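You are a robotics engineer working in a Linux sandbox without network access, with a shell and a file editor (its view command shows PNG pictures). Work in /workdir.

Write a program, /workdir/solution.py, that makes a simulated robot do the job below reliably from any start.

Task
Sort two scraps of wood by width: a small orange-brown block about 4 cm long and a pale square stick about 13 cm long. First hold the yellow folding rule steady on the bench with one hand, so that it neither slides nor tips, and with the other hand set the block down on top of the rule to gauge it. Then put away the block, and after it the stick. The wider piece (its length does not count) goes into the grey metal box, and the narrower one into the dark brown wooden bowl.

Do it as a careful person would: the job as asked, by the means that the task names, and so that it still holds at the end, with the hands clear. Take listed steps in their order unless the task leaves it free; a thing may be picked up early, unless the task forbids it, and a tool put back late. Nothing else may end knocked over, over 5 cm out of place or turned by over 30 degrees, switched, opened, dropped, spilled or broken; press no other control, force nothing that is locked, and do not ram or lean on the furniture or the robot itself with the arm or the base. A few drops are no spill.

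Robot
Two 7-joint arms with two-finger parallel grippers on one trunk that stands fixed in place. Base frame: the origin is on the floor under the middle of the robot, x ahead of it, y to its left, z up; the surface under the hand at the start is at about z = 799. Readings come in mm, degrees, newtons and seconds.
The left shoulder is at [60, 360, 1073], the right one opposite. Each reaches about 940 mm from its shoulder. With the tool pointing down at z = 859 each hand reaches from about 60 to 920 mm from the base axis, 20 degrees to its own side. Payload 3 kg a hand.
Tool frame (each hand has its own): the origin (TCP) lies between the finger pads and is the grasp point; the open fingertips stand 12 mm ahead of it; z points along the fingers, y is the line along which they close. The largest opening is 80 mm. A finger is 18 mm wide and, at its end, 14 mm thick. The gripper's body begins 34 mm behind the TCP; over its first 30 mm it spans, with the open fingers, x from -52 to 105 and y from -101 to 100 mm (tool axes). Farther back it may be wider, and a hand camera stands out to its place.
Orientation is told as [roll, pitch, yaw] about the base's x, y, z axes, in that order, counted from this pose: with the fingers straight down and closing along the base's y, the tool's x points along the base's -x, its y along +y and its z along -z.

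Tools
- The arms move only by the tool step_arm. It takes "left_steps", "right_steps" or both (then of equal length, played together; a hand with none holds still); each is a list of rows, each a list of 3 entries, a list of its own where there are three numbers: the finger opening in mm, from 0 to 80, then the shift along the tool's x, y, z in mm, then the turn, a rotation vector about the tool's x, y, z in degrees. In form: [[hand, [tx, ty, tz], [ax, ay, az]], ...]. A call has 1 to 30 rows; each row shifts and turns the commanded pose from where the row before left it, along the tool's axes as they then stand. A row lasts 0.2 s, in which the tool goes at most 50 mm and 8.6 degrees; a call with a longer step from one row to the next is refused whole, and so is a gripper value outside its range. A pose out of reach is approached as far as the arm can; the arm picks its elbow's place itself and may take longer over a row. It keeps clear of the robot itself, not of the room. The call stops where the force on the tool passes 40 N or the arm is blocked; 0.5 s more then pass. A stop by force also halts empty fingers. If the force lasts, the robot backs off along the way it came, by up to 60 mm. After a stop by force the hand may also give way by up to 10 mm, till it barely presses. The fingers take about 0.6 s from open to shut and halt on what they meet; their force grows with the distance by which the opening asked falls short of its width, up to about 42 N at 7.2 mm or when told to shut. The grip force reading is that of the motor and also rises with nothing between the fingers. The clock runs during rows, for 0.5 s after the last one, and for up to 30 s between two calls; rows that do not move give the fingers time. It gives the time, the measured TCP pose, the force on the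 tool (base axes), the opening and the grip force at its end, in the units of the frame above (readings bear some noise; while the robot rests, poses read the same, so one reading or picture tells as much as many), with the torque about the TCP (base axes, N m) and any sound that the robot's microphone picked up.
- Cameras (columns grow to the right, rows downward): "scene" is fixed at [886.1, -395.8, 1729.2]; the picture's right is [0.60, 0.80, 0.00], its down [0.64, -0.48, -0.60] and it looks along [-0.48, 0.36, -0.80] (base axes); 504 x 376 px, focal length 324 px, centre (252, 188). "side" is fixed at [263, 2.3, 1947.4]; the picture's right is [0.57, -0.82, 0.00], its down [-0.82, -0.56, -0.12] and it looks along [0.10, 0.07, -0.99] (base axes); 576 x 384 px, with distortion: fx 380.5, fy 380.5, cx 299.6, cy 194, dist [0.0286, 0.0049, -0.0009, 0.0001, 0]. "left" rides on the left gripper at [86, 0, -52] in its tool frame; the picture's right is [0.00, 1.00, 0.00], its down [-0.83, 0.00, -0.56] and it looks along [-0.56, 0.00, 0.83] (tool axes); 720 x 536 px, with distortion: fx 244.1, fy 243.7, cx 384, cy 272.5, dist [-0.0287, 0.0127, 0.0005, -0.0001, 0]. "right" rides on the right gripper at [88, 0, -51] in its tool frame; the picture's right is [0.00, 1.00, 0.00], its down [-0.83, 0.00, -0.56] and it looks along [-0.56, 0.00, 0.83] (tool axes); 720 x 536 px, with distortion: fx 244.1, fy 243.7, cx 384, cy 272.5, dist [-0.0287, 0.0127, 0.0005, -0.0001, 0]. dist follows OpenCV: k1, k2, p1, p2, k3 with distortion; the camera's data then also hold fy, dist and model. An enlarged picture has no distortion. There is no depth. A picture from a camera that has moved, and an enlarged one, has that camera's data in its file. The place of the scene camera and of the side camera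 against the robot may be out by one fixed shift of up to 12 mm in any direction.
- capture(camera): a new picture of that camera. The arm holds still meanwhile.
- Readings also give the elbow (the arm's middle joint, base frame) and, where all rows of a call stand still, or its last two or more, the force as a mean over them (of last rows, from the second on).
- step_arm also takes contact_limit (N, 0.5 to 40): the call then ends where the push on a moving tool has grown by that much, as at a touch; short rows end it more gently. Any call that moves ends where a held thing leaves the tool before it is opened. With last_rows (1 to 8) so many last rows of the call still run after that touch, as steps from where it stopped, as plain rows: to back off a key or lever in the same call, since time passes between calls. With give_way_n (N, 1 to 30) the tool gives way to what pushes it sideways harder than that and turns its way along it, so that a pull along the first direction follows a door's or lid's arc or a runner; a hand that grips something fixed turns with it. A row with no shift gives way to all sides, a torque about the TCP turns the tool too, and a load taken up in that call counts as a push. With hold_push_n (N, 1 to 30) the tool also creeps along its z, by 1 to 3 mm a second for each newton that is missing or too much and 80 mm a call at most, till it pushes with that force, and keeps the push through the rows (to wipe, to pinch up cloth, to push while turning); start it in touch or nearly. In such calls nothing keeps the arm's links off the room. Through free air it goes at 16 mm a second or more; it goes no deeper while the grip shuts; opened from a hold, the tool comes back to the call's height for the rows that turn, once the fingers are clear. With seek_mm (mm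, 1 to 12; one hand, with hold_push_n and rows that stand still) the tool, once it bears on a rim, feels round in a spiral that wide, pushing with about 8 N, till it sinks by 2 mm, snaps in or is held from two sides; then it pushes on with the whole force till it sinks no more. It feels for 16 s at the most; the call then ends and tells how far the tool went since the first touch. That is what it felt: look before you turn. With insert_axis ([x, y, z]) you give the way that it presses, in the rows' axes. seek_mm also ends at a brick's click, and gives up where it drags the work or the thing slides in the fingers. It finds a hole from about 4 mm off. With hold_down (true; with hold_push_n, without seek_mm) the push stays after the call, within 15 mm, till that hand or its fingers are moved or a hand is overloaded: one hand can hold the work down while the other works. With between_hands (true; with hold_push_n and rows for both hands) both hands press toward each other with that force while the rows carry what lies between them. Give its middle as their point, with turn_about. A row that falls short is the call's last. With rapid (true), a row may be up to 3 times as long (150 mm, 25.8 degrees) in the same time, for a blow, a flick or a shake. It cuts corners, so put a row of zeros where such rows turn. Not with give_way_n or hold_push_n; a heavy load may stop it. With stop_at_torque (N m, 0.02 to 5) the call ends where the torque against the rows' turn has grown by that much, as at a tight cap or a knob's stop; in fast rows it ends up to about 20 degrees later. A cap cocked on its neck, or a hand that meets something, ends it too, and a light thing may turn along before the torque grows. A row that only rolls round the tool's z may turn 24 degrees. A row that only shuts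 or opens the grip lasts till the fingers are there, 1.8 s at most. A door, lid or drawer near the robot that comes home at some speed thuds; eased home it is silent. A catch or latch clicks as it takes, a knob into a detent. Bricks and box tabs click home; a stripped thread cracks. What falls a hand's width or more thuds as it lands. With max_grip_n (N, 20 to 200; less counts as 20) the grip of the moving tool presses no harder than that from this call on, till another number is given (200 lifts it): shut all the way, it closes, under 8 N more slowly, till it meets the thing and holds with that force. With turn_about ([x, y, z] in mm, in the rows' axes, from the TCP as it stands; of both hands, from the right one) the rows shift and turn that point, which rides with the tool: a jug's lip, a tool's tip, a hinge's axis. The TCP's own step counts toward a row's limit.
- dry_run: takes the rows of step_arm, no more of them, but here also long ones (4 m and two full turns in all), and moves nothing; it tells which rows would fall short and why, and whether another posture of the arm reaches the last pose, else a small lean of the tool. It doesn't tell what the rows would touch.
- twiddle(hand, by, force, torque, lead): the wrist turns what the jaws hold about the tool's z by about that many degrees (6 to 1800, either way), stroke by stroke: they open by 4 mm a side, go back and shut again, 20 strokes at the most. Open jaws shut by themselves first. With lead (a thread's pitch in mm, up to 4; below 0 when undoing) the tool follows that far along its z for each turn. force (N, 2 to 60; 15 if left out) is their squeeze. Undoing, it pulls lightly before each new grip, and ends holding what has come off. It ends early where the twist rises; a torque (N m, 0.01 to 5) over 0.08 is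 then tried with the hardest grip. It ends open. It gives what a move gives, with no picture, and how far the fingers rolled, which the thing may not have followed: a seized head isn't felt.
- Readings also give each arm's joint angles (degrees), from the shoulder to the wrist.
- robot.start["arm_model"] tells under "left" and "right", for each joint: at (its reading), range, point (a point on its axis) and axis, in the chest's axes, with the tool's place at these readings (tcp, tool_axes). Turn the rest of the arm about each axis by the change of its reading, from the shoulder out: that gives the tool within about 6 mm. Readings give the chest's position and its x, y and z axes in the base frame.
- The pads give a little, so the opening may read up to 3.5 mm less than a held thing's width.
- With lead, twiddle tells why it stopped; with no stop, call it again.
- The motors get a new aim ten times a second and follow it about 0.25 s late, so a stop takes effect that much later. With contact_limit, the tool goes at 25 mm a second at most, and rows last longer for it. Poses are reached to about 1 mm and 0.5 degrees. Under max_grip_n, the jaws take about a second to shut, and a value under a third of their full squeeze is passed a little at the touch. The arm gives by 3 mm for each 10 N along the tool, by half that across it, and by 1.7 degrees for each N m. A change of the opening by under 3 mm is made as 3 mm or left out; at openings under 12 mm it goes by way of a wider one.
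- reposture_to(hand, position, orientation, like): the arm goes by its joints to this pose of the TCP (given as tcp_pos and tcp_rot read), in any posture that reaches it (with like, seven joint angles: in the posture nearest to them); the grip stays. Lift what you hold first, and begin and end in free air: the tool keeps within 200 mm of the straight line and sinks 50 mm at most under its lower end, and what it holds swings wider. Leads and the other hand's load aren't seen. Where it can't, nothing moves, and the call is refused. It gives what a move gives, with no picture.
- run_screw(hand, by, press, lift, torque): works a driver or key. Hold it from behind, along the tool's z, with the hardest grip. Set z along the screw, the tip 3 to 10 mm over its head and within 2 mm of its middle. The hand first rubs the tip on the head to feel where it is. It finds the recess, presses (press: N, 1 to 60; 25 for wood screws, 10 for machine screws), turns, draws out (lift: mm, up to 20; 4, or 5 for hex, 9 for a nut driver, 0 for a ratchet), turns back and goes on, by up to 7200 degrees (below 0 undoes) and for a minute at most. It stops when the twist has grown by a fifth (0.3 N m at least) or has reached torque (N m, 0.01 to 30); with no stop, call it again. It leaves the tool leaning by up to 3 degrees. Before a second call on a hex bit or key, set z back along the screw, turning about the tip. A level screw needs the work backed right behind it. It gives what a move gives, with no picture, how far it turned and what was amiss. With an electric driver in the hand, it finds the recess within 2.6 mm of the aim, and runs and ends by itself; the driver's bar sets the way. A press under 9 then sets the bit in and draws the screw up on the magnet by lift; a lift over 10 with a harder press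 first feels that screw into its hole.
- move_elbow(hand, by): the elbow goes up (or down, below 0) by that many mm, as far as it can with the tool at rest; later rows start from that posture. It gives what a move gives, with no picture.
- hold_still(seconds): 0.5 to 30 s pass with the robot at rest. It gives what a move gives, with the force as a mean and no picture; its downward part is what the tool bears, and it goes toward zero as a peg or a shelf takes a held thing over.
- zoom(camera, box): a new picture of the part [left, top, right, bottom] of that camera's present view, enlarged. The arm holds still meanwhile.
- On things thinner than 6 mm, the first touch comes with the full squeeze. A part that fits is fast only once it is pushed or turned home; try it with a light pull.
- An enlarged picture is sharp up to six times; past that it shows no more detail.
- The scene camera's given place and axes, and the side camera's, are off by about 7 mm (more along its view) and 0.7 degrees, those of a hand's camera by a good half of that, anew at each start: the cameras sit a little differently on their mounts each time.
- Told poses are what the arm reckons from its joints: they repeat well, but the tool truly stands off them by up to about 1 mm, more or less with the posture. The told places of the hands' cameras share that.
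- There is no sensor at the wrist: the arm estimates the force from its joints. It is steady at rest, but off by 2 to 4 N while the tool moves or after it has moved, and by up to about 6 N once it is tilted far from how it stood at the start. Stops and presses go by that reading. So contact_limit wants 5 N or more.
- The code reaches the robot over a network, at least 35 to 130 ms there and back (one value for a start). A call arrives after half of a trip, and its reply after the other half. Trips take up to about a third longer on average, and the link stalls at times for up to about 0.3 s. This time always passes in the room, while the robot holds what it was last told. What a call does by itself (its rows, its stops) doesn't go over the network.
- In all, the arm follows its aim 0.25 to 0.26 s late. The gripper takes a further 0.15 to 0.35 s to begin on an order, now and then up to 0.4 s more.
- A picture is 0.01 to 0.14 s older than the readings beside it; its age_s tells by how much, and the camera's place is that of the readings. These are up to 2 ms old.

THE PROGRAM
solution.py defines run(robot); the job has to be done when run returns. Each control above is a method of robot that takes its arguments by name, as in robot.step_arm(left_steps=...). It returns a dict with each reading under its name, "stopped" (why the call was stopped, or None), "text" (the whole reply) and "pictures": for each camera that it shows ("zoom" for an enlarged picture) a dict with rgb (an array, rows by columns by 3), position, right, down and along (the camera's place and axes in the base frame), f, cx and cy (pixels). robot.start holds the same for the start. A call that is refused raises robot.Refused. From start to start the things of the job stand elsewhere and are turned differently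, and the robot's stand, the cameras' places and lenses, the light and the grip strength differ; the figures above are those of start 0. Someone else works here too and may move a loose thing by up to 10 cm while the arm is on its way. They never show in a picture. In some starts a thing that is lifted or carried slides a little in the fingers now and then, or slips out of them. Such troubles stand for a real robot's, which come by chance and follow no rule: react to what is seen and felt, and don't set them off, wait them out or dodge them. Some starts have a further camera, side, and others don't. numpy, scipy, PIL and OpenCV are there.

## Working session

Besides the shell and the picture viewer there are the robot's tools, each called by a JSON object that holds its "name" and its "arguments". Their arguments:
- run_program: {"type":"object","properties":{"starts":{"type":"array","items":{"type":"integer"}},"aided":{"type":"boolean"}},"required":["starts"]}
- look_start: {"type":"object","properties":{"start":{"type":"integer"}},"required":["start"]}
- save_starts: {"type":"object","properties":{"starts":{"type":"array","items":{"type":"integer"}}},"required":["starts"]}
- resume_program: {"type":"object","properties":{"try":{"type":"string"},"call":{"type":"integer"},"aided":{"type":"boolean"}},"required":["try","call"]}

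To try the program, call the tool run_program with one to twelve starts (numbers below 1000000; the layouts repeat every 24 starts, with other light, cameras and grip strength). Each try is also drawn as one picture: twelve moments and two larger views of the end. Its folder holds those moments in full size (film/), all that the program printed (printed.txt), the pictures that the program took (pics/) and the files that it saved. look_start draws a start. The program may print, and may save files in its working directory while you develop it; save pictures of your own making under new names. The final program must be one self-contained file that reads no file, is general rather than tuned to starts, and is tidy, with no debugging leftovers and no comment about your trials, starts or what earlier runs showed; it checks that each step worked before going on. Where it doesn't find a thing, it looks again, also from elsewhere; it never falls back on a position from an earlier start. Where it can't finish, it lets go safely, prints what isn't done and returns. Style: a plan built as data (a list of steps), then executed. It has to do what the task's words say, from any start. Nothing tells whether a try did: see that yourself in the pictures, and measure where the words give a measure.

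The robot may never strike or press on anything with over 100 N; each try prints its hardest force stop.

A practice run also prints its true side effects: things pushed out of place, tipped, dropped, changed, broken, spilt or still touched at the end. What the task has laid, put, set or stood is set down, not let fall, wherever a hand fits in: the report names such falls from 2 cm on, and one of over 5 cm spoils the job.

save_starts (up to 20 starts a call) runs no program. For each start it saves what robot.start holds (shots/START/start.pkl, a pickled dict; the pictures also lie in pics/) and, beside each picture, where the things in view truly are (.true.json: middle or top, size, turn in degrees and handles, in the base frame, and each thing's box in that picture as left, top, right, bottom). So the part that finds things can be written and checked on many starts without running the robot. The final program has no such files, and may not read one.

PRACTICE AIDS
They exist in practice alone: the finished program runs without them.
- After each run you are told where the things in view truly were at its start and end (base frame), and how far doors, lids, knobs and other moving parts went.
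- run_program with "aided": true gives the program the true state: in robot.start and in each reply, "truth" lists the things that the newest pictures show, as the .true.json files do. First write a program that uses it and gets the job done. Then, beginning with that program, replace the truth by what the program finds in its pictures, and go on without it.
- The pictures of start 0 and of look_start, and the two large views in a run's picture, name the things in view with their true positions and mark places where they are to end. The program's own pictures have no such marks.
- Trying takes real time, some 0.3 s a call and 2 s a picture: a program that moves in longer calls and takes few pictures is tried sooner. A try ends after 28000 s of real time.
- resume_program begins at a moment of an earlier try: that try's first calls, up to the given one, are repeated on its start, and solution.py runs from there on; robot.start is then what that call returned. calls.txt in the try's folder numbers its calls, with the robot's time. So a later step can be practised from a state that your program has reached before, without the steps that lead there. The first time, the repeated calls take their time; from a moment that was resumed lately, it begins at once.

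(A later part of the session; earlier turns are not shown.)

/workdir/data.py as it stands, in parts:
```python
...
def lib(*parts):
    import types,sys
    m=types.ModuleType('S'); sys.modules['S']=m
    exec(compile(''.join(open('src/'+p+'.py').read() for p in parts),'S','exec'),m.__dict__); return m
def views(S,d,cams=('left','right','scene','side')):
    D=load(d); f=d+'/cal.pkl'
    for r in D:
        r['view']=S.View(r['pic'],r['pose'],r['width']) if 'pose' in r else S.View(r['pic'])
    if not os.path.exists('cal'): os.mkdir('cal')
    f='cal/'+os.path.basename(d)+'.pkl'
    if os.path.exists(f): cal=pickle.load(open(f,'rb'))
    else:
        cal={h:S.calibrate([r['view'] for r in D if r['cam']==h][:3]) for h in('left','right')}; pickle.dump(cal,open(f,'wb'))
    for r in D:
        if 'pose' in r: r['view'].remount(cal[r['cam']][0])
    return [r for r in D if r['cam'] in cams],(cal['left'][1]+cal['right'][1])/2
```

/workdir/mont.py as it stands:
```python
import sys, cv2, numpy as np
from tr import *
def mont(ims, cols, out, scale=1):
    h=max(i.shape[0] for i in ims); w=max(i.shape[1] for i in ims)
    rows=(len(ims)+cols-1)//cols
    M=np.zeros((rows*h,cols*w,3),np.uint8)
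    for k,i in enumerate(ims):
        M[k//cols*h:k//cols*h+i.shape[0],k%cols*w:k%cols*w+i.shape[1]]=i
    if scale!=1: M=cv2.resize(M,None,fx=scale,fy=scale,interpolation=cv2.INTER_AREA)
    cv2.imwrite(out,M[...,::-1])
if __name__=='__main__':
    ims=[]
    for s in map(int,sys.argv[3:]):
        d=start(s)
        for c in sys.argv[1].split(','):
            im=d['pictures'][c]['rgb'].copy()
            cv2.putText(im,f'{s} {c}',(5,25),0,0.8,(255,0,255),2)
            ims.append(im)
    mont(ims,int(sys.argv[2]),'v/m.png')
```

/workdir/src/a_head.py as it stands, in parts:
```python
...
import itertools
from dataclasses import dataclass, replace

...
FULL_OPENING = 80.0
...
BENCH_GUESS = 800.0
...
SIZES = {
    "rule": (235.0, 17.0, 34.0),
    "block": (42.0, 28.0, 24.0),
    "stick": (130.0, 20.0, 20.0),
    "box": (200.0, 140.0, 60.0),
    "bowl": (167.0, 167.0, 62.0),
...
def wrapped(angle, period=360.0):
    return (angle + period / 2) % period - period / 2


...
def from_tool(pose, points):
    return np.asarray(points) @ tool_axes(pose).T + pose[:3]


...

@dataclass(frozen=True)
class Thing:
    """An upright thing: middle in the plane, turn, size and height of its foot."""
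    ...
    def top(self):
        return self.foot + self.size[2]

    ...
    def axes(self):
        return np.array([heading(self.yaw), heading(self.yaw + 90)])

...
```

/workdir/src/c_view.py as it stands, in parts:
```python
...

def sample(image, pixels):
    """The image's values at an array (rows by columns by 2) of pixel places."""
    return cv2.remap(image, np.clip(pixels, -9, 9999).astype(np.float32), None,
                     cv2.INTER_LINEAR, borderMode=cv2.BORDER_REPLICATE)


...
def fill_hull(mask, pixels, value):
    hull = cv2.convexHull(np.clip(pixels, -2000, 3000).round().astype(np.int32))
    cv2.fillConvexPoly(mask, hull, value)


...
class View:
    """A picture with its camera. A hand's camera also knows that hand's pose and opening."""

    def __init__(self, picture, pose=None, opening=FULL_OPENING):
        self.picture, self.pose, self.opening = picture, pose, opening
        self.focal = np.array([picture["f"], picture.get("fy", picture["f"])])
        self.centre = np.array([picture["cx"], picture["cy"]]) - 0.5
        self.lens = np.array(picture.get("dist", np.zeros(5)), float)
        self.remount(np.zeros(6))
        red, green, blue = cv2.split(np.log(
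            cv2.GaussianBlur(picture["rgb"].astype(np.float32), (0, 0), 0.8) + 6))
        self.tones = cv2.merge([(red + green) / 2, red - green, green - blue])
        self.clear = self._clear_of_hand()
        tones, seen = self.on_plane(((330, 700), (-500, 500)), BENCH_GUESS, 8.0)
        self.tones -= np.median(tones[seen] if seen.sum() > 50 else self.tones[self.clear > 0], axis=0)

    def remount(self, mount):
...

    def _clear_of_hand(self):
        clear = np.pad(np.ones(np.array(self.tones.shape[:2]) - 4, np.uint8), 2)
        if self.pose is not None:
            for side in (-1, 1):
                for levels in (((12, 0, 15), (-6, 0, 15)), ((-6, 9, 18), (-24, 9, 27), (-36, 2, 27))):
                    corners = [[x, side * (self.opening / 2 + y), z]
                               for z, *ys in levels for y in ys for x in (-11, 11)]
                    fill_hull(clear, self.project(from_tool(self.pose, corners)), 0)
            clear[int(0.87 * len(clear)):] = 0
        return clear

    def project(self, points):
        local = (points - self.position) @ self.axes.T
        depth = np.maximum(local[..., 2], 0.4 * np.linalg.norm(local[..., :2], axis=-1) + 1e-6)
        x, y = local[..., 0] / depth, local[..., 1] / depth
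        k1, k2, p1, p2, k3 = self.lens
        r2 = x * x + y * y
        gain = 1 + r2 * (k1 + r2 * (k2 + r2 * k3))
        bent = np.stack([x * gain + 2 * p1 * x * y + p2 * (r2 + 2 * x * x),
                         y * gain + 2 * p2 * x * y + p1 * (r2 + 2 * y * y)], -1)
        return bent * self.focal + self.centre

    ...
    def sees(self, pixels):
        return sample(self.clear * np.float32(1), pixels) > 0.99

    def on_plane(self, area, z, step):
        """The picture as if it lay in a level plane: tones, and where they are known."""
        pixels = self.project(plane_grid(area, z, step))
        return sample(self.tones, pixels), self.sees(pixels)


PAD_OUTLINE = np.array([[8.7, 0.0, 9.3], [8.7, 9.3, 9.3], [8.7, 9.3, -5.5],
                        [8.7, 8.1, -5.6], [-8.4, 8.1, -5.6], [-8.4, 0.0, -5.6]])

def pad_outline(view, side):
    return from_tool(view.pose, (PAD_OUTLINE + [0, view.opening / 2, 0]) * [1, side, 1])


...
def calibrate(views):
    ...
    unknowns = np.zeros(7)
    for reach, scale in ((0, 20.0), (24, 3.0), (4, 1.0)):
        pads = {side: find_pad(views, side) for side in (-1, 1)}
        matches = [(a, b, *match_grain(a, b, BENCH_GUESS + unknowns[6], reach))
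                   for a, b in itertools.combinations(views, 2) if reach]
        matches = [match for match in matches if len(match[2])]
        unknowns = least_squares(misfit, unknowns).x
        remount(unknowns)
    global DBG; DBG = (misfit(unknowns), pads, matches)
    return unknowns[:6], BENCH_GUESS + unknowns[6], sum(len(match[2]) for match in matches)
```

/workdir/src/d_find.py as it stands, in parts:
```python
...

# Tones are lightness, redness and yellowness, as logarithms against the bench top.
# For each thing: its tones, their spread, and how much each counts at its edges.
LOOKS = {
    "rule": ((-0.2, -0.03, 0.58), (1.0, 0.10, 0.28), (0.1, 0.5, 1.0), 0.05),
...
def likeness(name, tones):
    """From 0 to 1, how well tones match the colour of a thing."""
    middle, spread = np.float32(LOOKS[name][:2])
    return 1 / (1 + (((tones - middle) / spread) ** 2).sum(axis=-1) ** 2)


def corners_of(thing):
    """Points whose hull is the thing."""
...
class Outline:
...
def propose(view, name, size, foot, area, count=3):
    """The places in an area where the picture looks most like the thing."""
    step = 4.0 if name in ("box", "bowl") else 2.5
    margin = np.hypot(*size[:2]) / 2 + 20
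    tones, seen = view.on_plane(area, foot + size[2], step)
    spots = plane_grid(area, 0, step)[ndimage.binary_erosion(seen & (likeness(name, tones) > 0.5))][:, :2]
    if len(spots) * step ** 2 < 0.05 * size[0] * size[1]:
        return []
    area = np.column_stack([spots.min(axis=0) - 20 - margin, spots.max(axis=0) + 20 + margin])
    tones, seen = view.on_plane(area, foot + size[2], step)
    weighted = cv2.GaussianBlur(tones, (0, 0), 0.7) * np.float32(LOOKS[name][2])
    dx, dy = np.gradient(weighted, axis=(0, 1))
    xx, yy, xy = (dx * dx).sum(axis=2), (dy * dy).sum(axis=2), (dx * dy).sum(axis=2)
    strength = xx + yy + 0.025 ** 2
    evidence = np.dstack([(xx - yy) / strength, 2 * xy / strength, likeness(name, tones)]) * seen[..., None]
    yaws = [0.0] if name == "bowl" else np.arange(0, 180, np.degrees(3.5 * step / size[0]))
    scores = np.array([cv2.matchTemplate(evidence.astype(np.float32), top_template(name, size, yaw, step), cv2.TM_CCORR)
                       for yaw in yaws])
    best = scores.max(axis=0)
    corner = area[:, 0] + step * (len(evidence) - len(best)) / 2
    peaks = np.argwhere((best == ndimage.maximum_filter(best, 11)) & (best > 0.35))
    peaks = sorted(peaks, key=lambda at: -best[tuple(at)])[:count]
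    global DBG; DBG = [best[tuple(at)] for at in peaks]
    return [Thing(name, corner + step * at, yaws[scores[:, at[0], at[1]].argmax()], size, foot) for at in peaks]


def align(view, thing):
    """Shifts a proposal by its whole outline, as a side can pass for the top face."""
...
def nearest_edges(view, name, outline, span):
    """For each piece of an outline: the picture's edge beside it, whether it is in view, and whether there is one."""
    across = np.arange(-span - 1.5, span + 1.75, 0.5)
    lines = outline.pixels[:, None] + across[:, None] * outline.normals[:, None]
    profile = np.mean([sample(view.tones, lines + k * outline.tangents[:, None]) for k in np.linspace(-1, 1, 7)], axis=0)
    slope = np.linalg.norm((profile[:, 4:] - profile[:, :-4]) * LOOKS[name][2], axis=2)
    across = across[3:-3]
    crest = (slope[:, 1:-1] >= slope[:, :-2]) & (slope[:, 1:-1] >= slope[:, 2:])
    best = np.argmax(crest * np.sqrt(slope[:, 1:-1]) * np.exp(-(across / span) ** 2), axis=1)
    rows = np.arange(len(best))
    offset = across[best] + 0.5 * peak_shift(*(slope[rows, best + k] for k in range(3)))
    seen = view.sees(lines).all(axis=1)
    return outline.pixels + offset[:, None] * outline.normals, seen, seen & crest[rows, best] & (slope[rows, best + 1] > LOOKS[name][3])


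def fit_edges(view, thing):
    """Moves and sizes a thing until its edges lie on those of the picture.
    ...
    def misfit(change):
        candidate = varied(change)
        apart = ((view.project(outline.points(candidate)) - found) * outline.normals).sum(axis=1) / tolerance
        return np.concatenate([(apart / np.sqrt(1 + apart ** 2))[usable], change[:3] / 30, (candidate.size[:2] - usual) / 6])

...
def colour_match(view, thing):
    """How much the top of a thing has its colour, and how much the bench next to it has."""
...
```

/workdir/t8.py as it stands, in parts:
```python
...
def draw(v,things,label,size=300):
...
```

```bash
cd /workdir && cp -r src src_old && python - <<'E'
import re
p='src/c_view.py'; s=open(p).read()
s=s.replace('''    """A picture with its camera. A hand's camera also knows that hand's pose and opening."""

    def __init__(self, picture, pose=None, opening=FULL_OPENING):''','''    """A picture from a hand's camera, with that hand's pose and opening.

    Its tones are lightness, redness and yellowness, as logarithms against the bench top.
    """

    def __init__(self, picture, pose, opening, bench_tone=None):''')
s=s.replace('''        tones, seen = self.on_plane(((330, 700), (-500, 500)), BENCH_GUESS, 8.0)
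        self.tones -= np.median(tones[seen] if seen.sum() > 50 else self.tones[self.clear > 0], axis=0)
''','''        self.bench_tone = self._bench_tone(bench_tone)
        self.tones -= self.bench_tone
''')
a=s.index('    def _clear_of_hand'); b=s.index('    def project')
s=s[:a]+'''    def _clear_of_hand(self):
        clear = np.pad(np.ones(np.array(self.tones.shape[:2]) - 4, np.float32), 2)
        clear[int(0.87 * len(clear)):] = 0
        for side, part in itertools.product((-1, 1), FINGER_PARTS):
            corners = [[x, side * (self.opening / 2 + y), z] for z, *ys in part for y in ys for x in (-11, 11)]
            fill_hull(clear, self.project(from_tool(self.pose, corners)), 0)
        return clear

    def _bench_tone(self, expected):
        tones, seen = self.on_plane(((330, 700), (-500, 500)), BENCH_GUESS, 8.0)
        if expected is not None:
            seen &= (np.abs(tones - expected) < [0.5, 0.05, 0.05]).all(axis=2)
            if seen.sum() < 50:
                return expected
        return np.median(tones[seen], axis=0)

'''+s[b:]
s=s.replace("sample(self.clear * np.float32(1), pixels)","sample(self.clear, pixels)")
s=s.replace('''    global DBG; DBG = (misfit(unknowns), pads, matches)\n''','')
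pad=s[s.index('PAD_OUTLINE = '):s.index('def pad_outline')]
s=s.replace(pad,'')
s=s.replace('''def sample(image''','''# A finger as its camera sees it, in tool axes with y counted from its inner face: the
# outline of its dark pad, and its two parts as levels of z with their spans in y.
'''+pad.rstrip()+'''
FINGER_PARTS = (((12, 0, 15), (-6, 0, 15)), ((-6, 9, 18), (-24, 9, 27), (-36, 2, 27)))


def sample(image''',1)
open(p,'w').write(s)

p='src/d_find.py'; s=open(p).read()
s=s.replace('''# Tones are lightness, redness and yellowness, as logarithms against the bench top.
# For each thing: its tones, their spread, and how much each counts at its edges.
LOOKS = {''','''# A thing's tones, their spread, how much each counts at its edges, and its faintest edge.
Look = namedtuple("Look", "tone spread edge_weights faintest")
LOOKS = {''')
s=re.sub(r'(    "\w+": )\(\(',r'\1Look((',s)
s=s.replace('''    middle, spread = np.float32(LOOKS[name][:2])
    return 1 / (1 + (((tones - middle) / spread) ** 2).sum(axis=-1) ** 2)''','''    apart = (tones - np.float32(LOOKS[name].tone)) / np.float32(LOOKS[name].spread)
    return 1 / (1 + (apart ** 2).sum(axis=-1) ** 2)''')
s=s.replace('name][2]','name].edge_weights').replace('name][3]','name].faintest')
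s=s.replace('''    global DBG; DBG = [best[tuple(at)] for at in peaks]\n''','')
s=s.rstrip()+'''


Sighting = namedtuple("Sighting", "thing width seen quality distance")


def sight(view, guess):
    """A guess fitted to a view. The quality is above 1 for a sure match and below 0.8 for none."""
    fitted, seen, support = fit_edges(view, guess)
    within, around = colour_match(view, fitted)
    oddness = (np.abs(np.subtract(fitted.size, guess.size)) / (20 + np.array(guess.size) / 2)).sum()
    return Sighting(replace(fitted, size=guess.size), fitted.size[1], seen,
                    support + (within - around) / 2 - oddness,
                    np.linalg.norm(view.position - [*fitted.xy, fitted.top]))


def evidence(sighting):
    """What a sighting says for a place, or against it; far and partial ones say less."""
    nearness = np.clip((650 - sighting.distance) / 250, 0, 1)
    return max(sighting.quality - 0.85, -0.15) * sighting.seen ** 2 * nearness


def search(views, name, shapes, area):
    """The sightings of a thing at the place that these views bear out best.

    The shapes are the ways it may lie, each a size and the height of its foot.
    """
    proposals = [sight(view, align(view, guess)) for view in views for size, foot in shapes
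                 for guess in propose(view, name, size, foot, area)]
    best = []
    for proposal in sorted(proposals, key=evidence, reverse=True)[:4]:
        sightings = [sight(view, proposal.thing) for view in views]
        if sum(map(evidence, sightings)) > max(sum(map(evidence, best)), 0.14):
            best = sightings
    return [sighting for sighting in best if evidence(sighting) > 0]


'''
open(p,'w').write(s)
p='src/a_head.py'; s=open(p).read()
s=s.replace("from dataclasses","from collections import namedtuple\nfrom dataclasses")
s=s.replace('''@dataclass(frozen=True)
class Thing:''','''def square(xy, reach):
    """The area round a point, as the spans of x and y."""
    return np.column_stack([xy - reach, xy + reach])


@dataclass(frozen=True)
class Thing:''')
open(p,'w').write(s)
p='data.py'; s=open(p).read()
s=s.replace('''    for r in D:
        r['view']=S.View(r['pic'],r['pose'],r['width']) if 'pose' in r else S.View(r['pic'])
''','''    D=[r for r in D if 'pose' in r]; tone={}
    for r in D:
        r['view']=S.View(r['pic'],r['pose'],r['width'],tone.get(r['cam'])); tone.setdefault(r['cam'],r['view'].bench_tone)
''')
open(p,'w').write(s)
E
cat > t9.py <<'E'
from data import *
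import time,sys
from multiprocessing import Pool
S=lib('a_head','c_view','d_find')
cv2.setNumThreads(1)
np.set_printoptions(precision=2,suppress=True,linewidth=200)
def job(d):
  out=[]
  D,b=views(S,d,('left','right'))
  V=[r['view'] for r in D[:6]]; t0=time.time()
  for n,size in S.SIZES.items():
      t=D[5]['truth'][n]; ss=S.search(V,n,[(size,b)],S.WORK_AREA)
      if not ss: out.append(n+' NONE'); continue
      s=max(ss,key=lambda s:S.evidence(s)/s.distance)
      out.append(f"{n} e{np.linalg.norm(s.thing.xy-t['centre'][:2]):.1f} {0 if n=='bowl' else S.wrapped(s.thing.yaw-t['yaw'],180):.0f} n{len(ss)} ev{sum(map(S.evidence,ss)):.2f} w{np.median([s.width for s in ss]):.1f}")
  print(d[5:],' | '.join(out),'%.0fs'%(time.time()-t0),flush=True)
  R=[]; rng=np.random.default_rng(0)
  for r in D[6:]:
    v=r['view']
    for n in('block','stick'):
        t=r['truth'][n]
        if np.linalg.norm(np.array(t['centre'])-r['pose'][:3])<40 and r['width']<30:
            S.fill_hull(v.clear,v.project(S.corners_of(S.Thing(n,np.array(t['centre'][:2]),t['yaw'],np.add(S.SIZES[n],[4,4,8]),t['foot_top_z'][0]-6))),0)
    for n,size in S.SIZES.items():
        t=r['truth'][n]; c=np.array(t['centre'][:2])
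        if np.linalg.norm(c-r['pose'][:2])>130: continue
        T=S.Thing(n,c+rng.normal(0,1.5,2),t['yaw']+rng.normal(0,100/size[0]),size,t['foot_top_z'][0])
        s=S.sight(v,T); R.append(dict(d=d,pic=r['name'],n=n,h=r['pose'][2]-T.top,foot=T.foot-b,seen=s.seen,q=s.quality,err=T.axes@(s.thing.xy-c),dyaw=0 if n=='bowl' else S.wrapped(s.thing.yaw-t['yaw'],180),w=r['width']))
  return R
if __name__=='__main__':
  with Pool(2) as p: R=sum(p.map(job,sorted(sum((glob.glob(a) for a in sys.argv[1:]),[]))),[])
  for n in S.SIZES:
    for tag,f in(('open',lambda r:r['w']>70 and r['foot']<3),('narrow',lambda r:30<r['w']<70 and r['foot']<3 and r['h']>15),('held',lambda r:r['w']<30 and r['h']>15),('raised',lambda r:r['w']>30 and r['foot']>3)):
        rs=[r for r in R if r['n']==n and f(r)]
        if rs: print(n,tag,len(rs),'q',np.percentile([r['q'] for r in rs],[0,10,50]),'seen',np.percentile([r['seen'] for r in rs],[0,50]),'err max',np.max([np.abs([*r['err'],r['dyaw']]) for r in rs],0))
E
export OMP_NUM_THREADS=1 OPENBLAS_NUM_THREADS=1; python t9.py 'runs/003_start0' 'runs/004*'
```

```text
004_start10 rule e2.3 0 n5 ev0.81 w14.6 | block e2.0 0 n6 ev2.14 w26.8 | stick e1.1 1 n5 ev1.49 w19.4 | box e4.8 -0 n2 ev0.52 w137.0 | bowl e0.4 0 n4 ev0.64 w167.6 11s
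003_start0 rule e1.6 -0 n6 ev1.18 w16.1 | block e0.3 0 n5 ev1.57 w26.9 | stick e1.6 -1 n4 ev1.02 w19.8 | box e2.6 -0 n2 ev0.49 w138.6 | bowl e1.7 0 n3 ev1.19 w168.2 11s
004_start1 rule e1.6 -0 n6 ev1.16 w15.8 | block e0.7 -0 n5 ev1.63 w26.9 | stick e0.4 0 n5 ev1.36 w19.7 | box e1.9 -0 n3 ev0.57 w140.0 | bowl e0.6 0 n3 ev0.76 w168.1 11s
004_start11 rule e2.6 0 n6 ev1.17 w15.7 | block e0.5 -0 n6 ev2.22 w27.4 | stick e0.6 0 n4 ev1.03 w20.1 | box e2.6 -0 n4 ev1.25 w139.7 | bowl e0.5 0 n4 ev1.04 w169.0 12s
004_start13 rule e2.1 0 n4 ev0.20 w17.0 | block e0.9 -0 n6 ev2.12 w27.2 | stick e0.9 0 n5 ev1.22 w19.7 | box e0.8 -1 n4 ev1.36 w139.9 | bowl e0.8 0 n4 ev0.72 w167.6 10s
004_start3 rule e2.3 -0 n6 ev1.05 w15.6 | block e2.0 0 n5 ev1.75 w27.0 | stick e0.7 -0 n6 ev1.65 w20.2 | box e2.0 -0 n2 ev0.49 w136.8 | bowl e1.8 0 n3 ev0.96 w167.9 11s
004_start2 rule e1.7 -0 n6 ev1.53 w16.0 | block e1.2 -1 n6 ev1.82 w27.7 | stick e0.4 0 n5 ev1.78 w19.6 | box e3.7 0 n1 ev0.24 w136.3 | bowl e2.4 0 n2 ev1.02 w170.0 11s
004_start4 rule e0.4 0 n5 ev0.79 w15.7 | block e1.7 -0 n4 ev1.54 w27.1 | stick e0.5 -0 n6 ev1.48 w20.2 | box e3.5 -0 n3 ev0.71 w136.7 | bowl e0.5 0 n1 ev0.56 w167.7 10s
004_start5 rule e1.4 -0 n6 ev0.91 w16.2 | block e1.3 0 n4 ev1.35 w27.9 | stick e1.3 1 n5 ev1.05 w19.9 | box e3.2 0 n3 ev1.48 w136.2 | bowl e0.5 0 n3 ev1.07 w169.0 10s
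004_start7 rule e1.2 0 n6 ev1.41 w15.8 | block e0.3 -0 n6 ev1.71 w26.5 | stick e0.3 -0 n5 ev0.73 w20.1 | box e1.1 0 n5 ev1.57 w136.9 | bowl e1.8 0 n3 ev0.99 w170.8 12s
004_start6 rule e1.7 -1 n6 ev1.17 w16.0 | block e0.1 -1 n3 ev1.11 w26.2 | stick e1.4 0 n4 ev1.04 w20.3 | box e2.0 -0 n3 ev0.60 w136.5 | bowl e0.9 0 n3 ev1.40 w167.9 10s
004_start8 rule e1.1 -0 n3 ev0.95 w16.5 | block e0.2 -1 n6 ev2.22 w27.1 | stick e1.8 0 n4 ev0.93 w20.1 | box e4.6 -0 n2 ev0.41 w137.6 | bowl e3.1 0 n2 ev0.86 w169.3 9s
004_start9 rule e1.0 -0 n6 ev1.44 w16.1 | block e0.4 0 n4 ev1.20 w27.2 | stick e1.0 1 n5 ev0.89 w20.3 | box e3.5 -0 n3 ev0.61 w138.8 | bowl e1.9 0 n3 ev1.13 w169.0 11s
rule open 14 q [1.07 1.22 1.33] seen [0.8 1. ] err max [2.36 1.66 0.78]
rule narrow 26 q [0.77 0.83 1.03] seen [0.68 1.  ] err max [2.5  2.27 0.79]
rule held 13 q [0.8  0.93 1.11] seen [0.57 0.66] err max [2.43 1.9  0.86]
block open 14 q [1.43 1.44 1.46] seen [1. 1.] err max [1.59 1.31 0.79]
block narrow 13 q [1.4  1.42 1.45] seen [1. 1.] err max [1.82 1.27 0.6 ]
block raised 29 q [1.17 1.33 1.44] seen [1. 1.] err max [2.45 1.82 1.21]
stick open 13 q [1.15 1.17 1.29] seen [1. 1.] err max [1.48 1.24 0.55]
stick narrow 13 q [1.04 1.06 1.15] seen [1. 1.] err max [1.57 1.21 0.54]
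stick raised 21 q [1.24 1.27 1.37] seen [1. 1.] err max [3.79 1.38 1.07]
box open 17 q [1.11 1.13 1.28] seen [0.86 0.91] err max [3.29 3.06 0.61]
box held 13 q [1.07 1.14 1.28] seen [0.68 0.82] err max [2.68 1.37 0.94]
bowl open 21 q [1.09 1.29 1.32] seen [0.98 1.  ] err max [2.94 1.89 0.  ]
bowl held 13 q [1.25 1.3  1.33] seen [0.71 0.8 ] err max [1.27 1.78 0.  ]
```

```bash
cd /workdir && export OMP_NUM_THREADS=1 OPENBLAS_NUM_THREADS=1; cat > t10.py <<'E'
from t8 import *
ims=[]
for d in('runs/004_start13','runs/004_start10','runs/004_start4'):
  D,b=V(d)
  for r in D[:6]:
    t=r['truth']['rule']; T=S.Thing('rule',np.array(t['centre'][:2]),t['yaw'],S.SIZES['rule'],b); v=r['view']
    f,seen,sup=S.fit_edges(v,T); ci,co=S.colour_match(v,f); s=S.sight(v,T)
    ims.append(draw(v,[f],f"{d[5:]} {r['name']}\nq{s.quality:.2f} seen{seen:.2f} sup{sup:.2f} ci{ci:.2f}\nd{s.distance:.0f} {np.round(f.size,1)}"))
mont(ims,6,'v/m.png')
E
python t10.py
```

```text
(no output)
```

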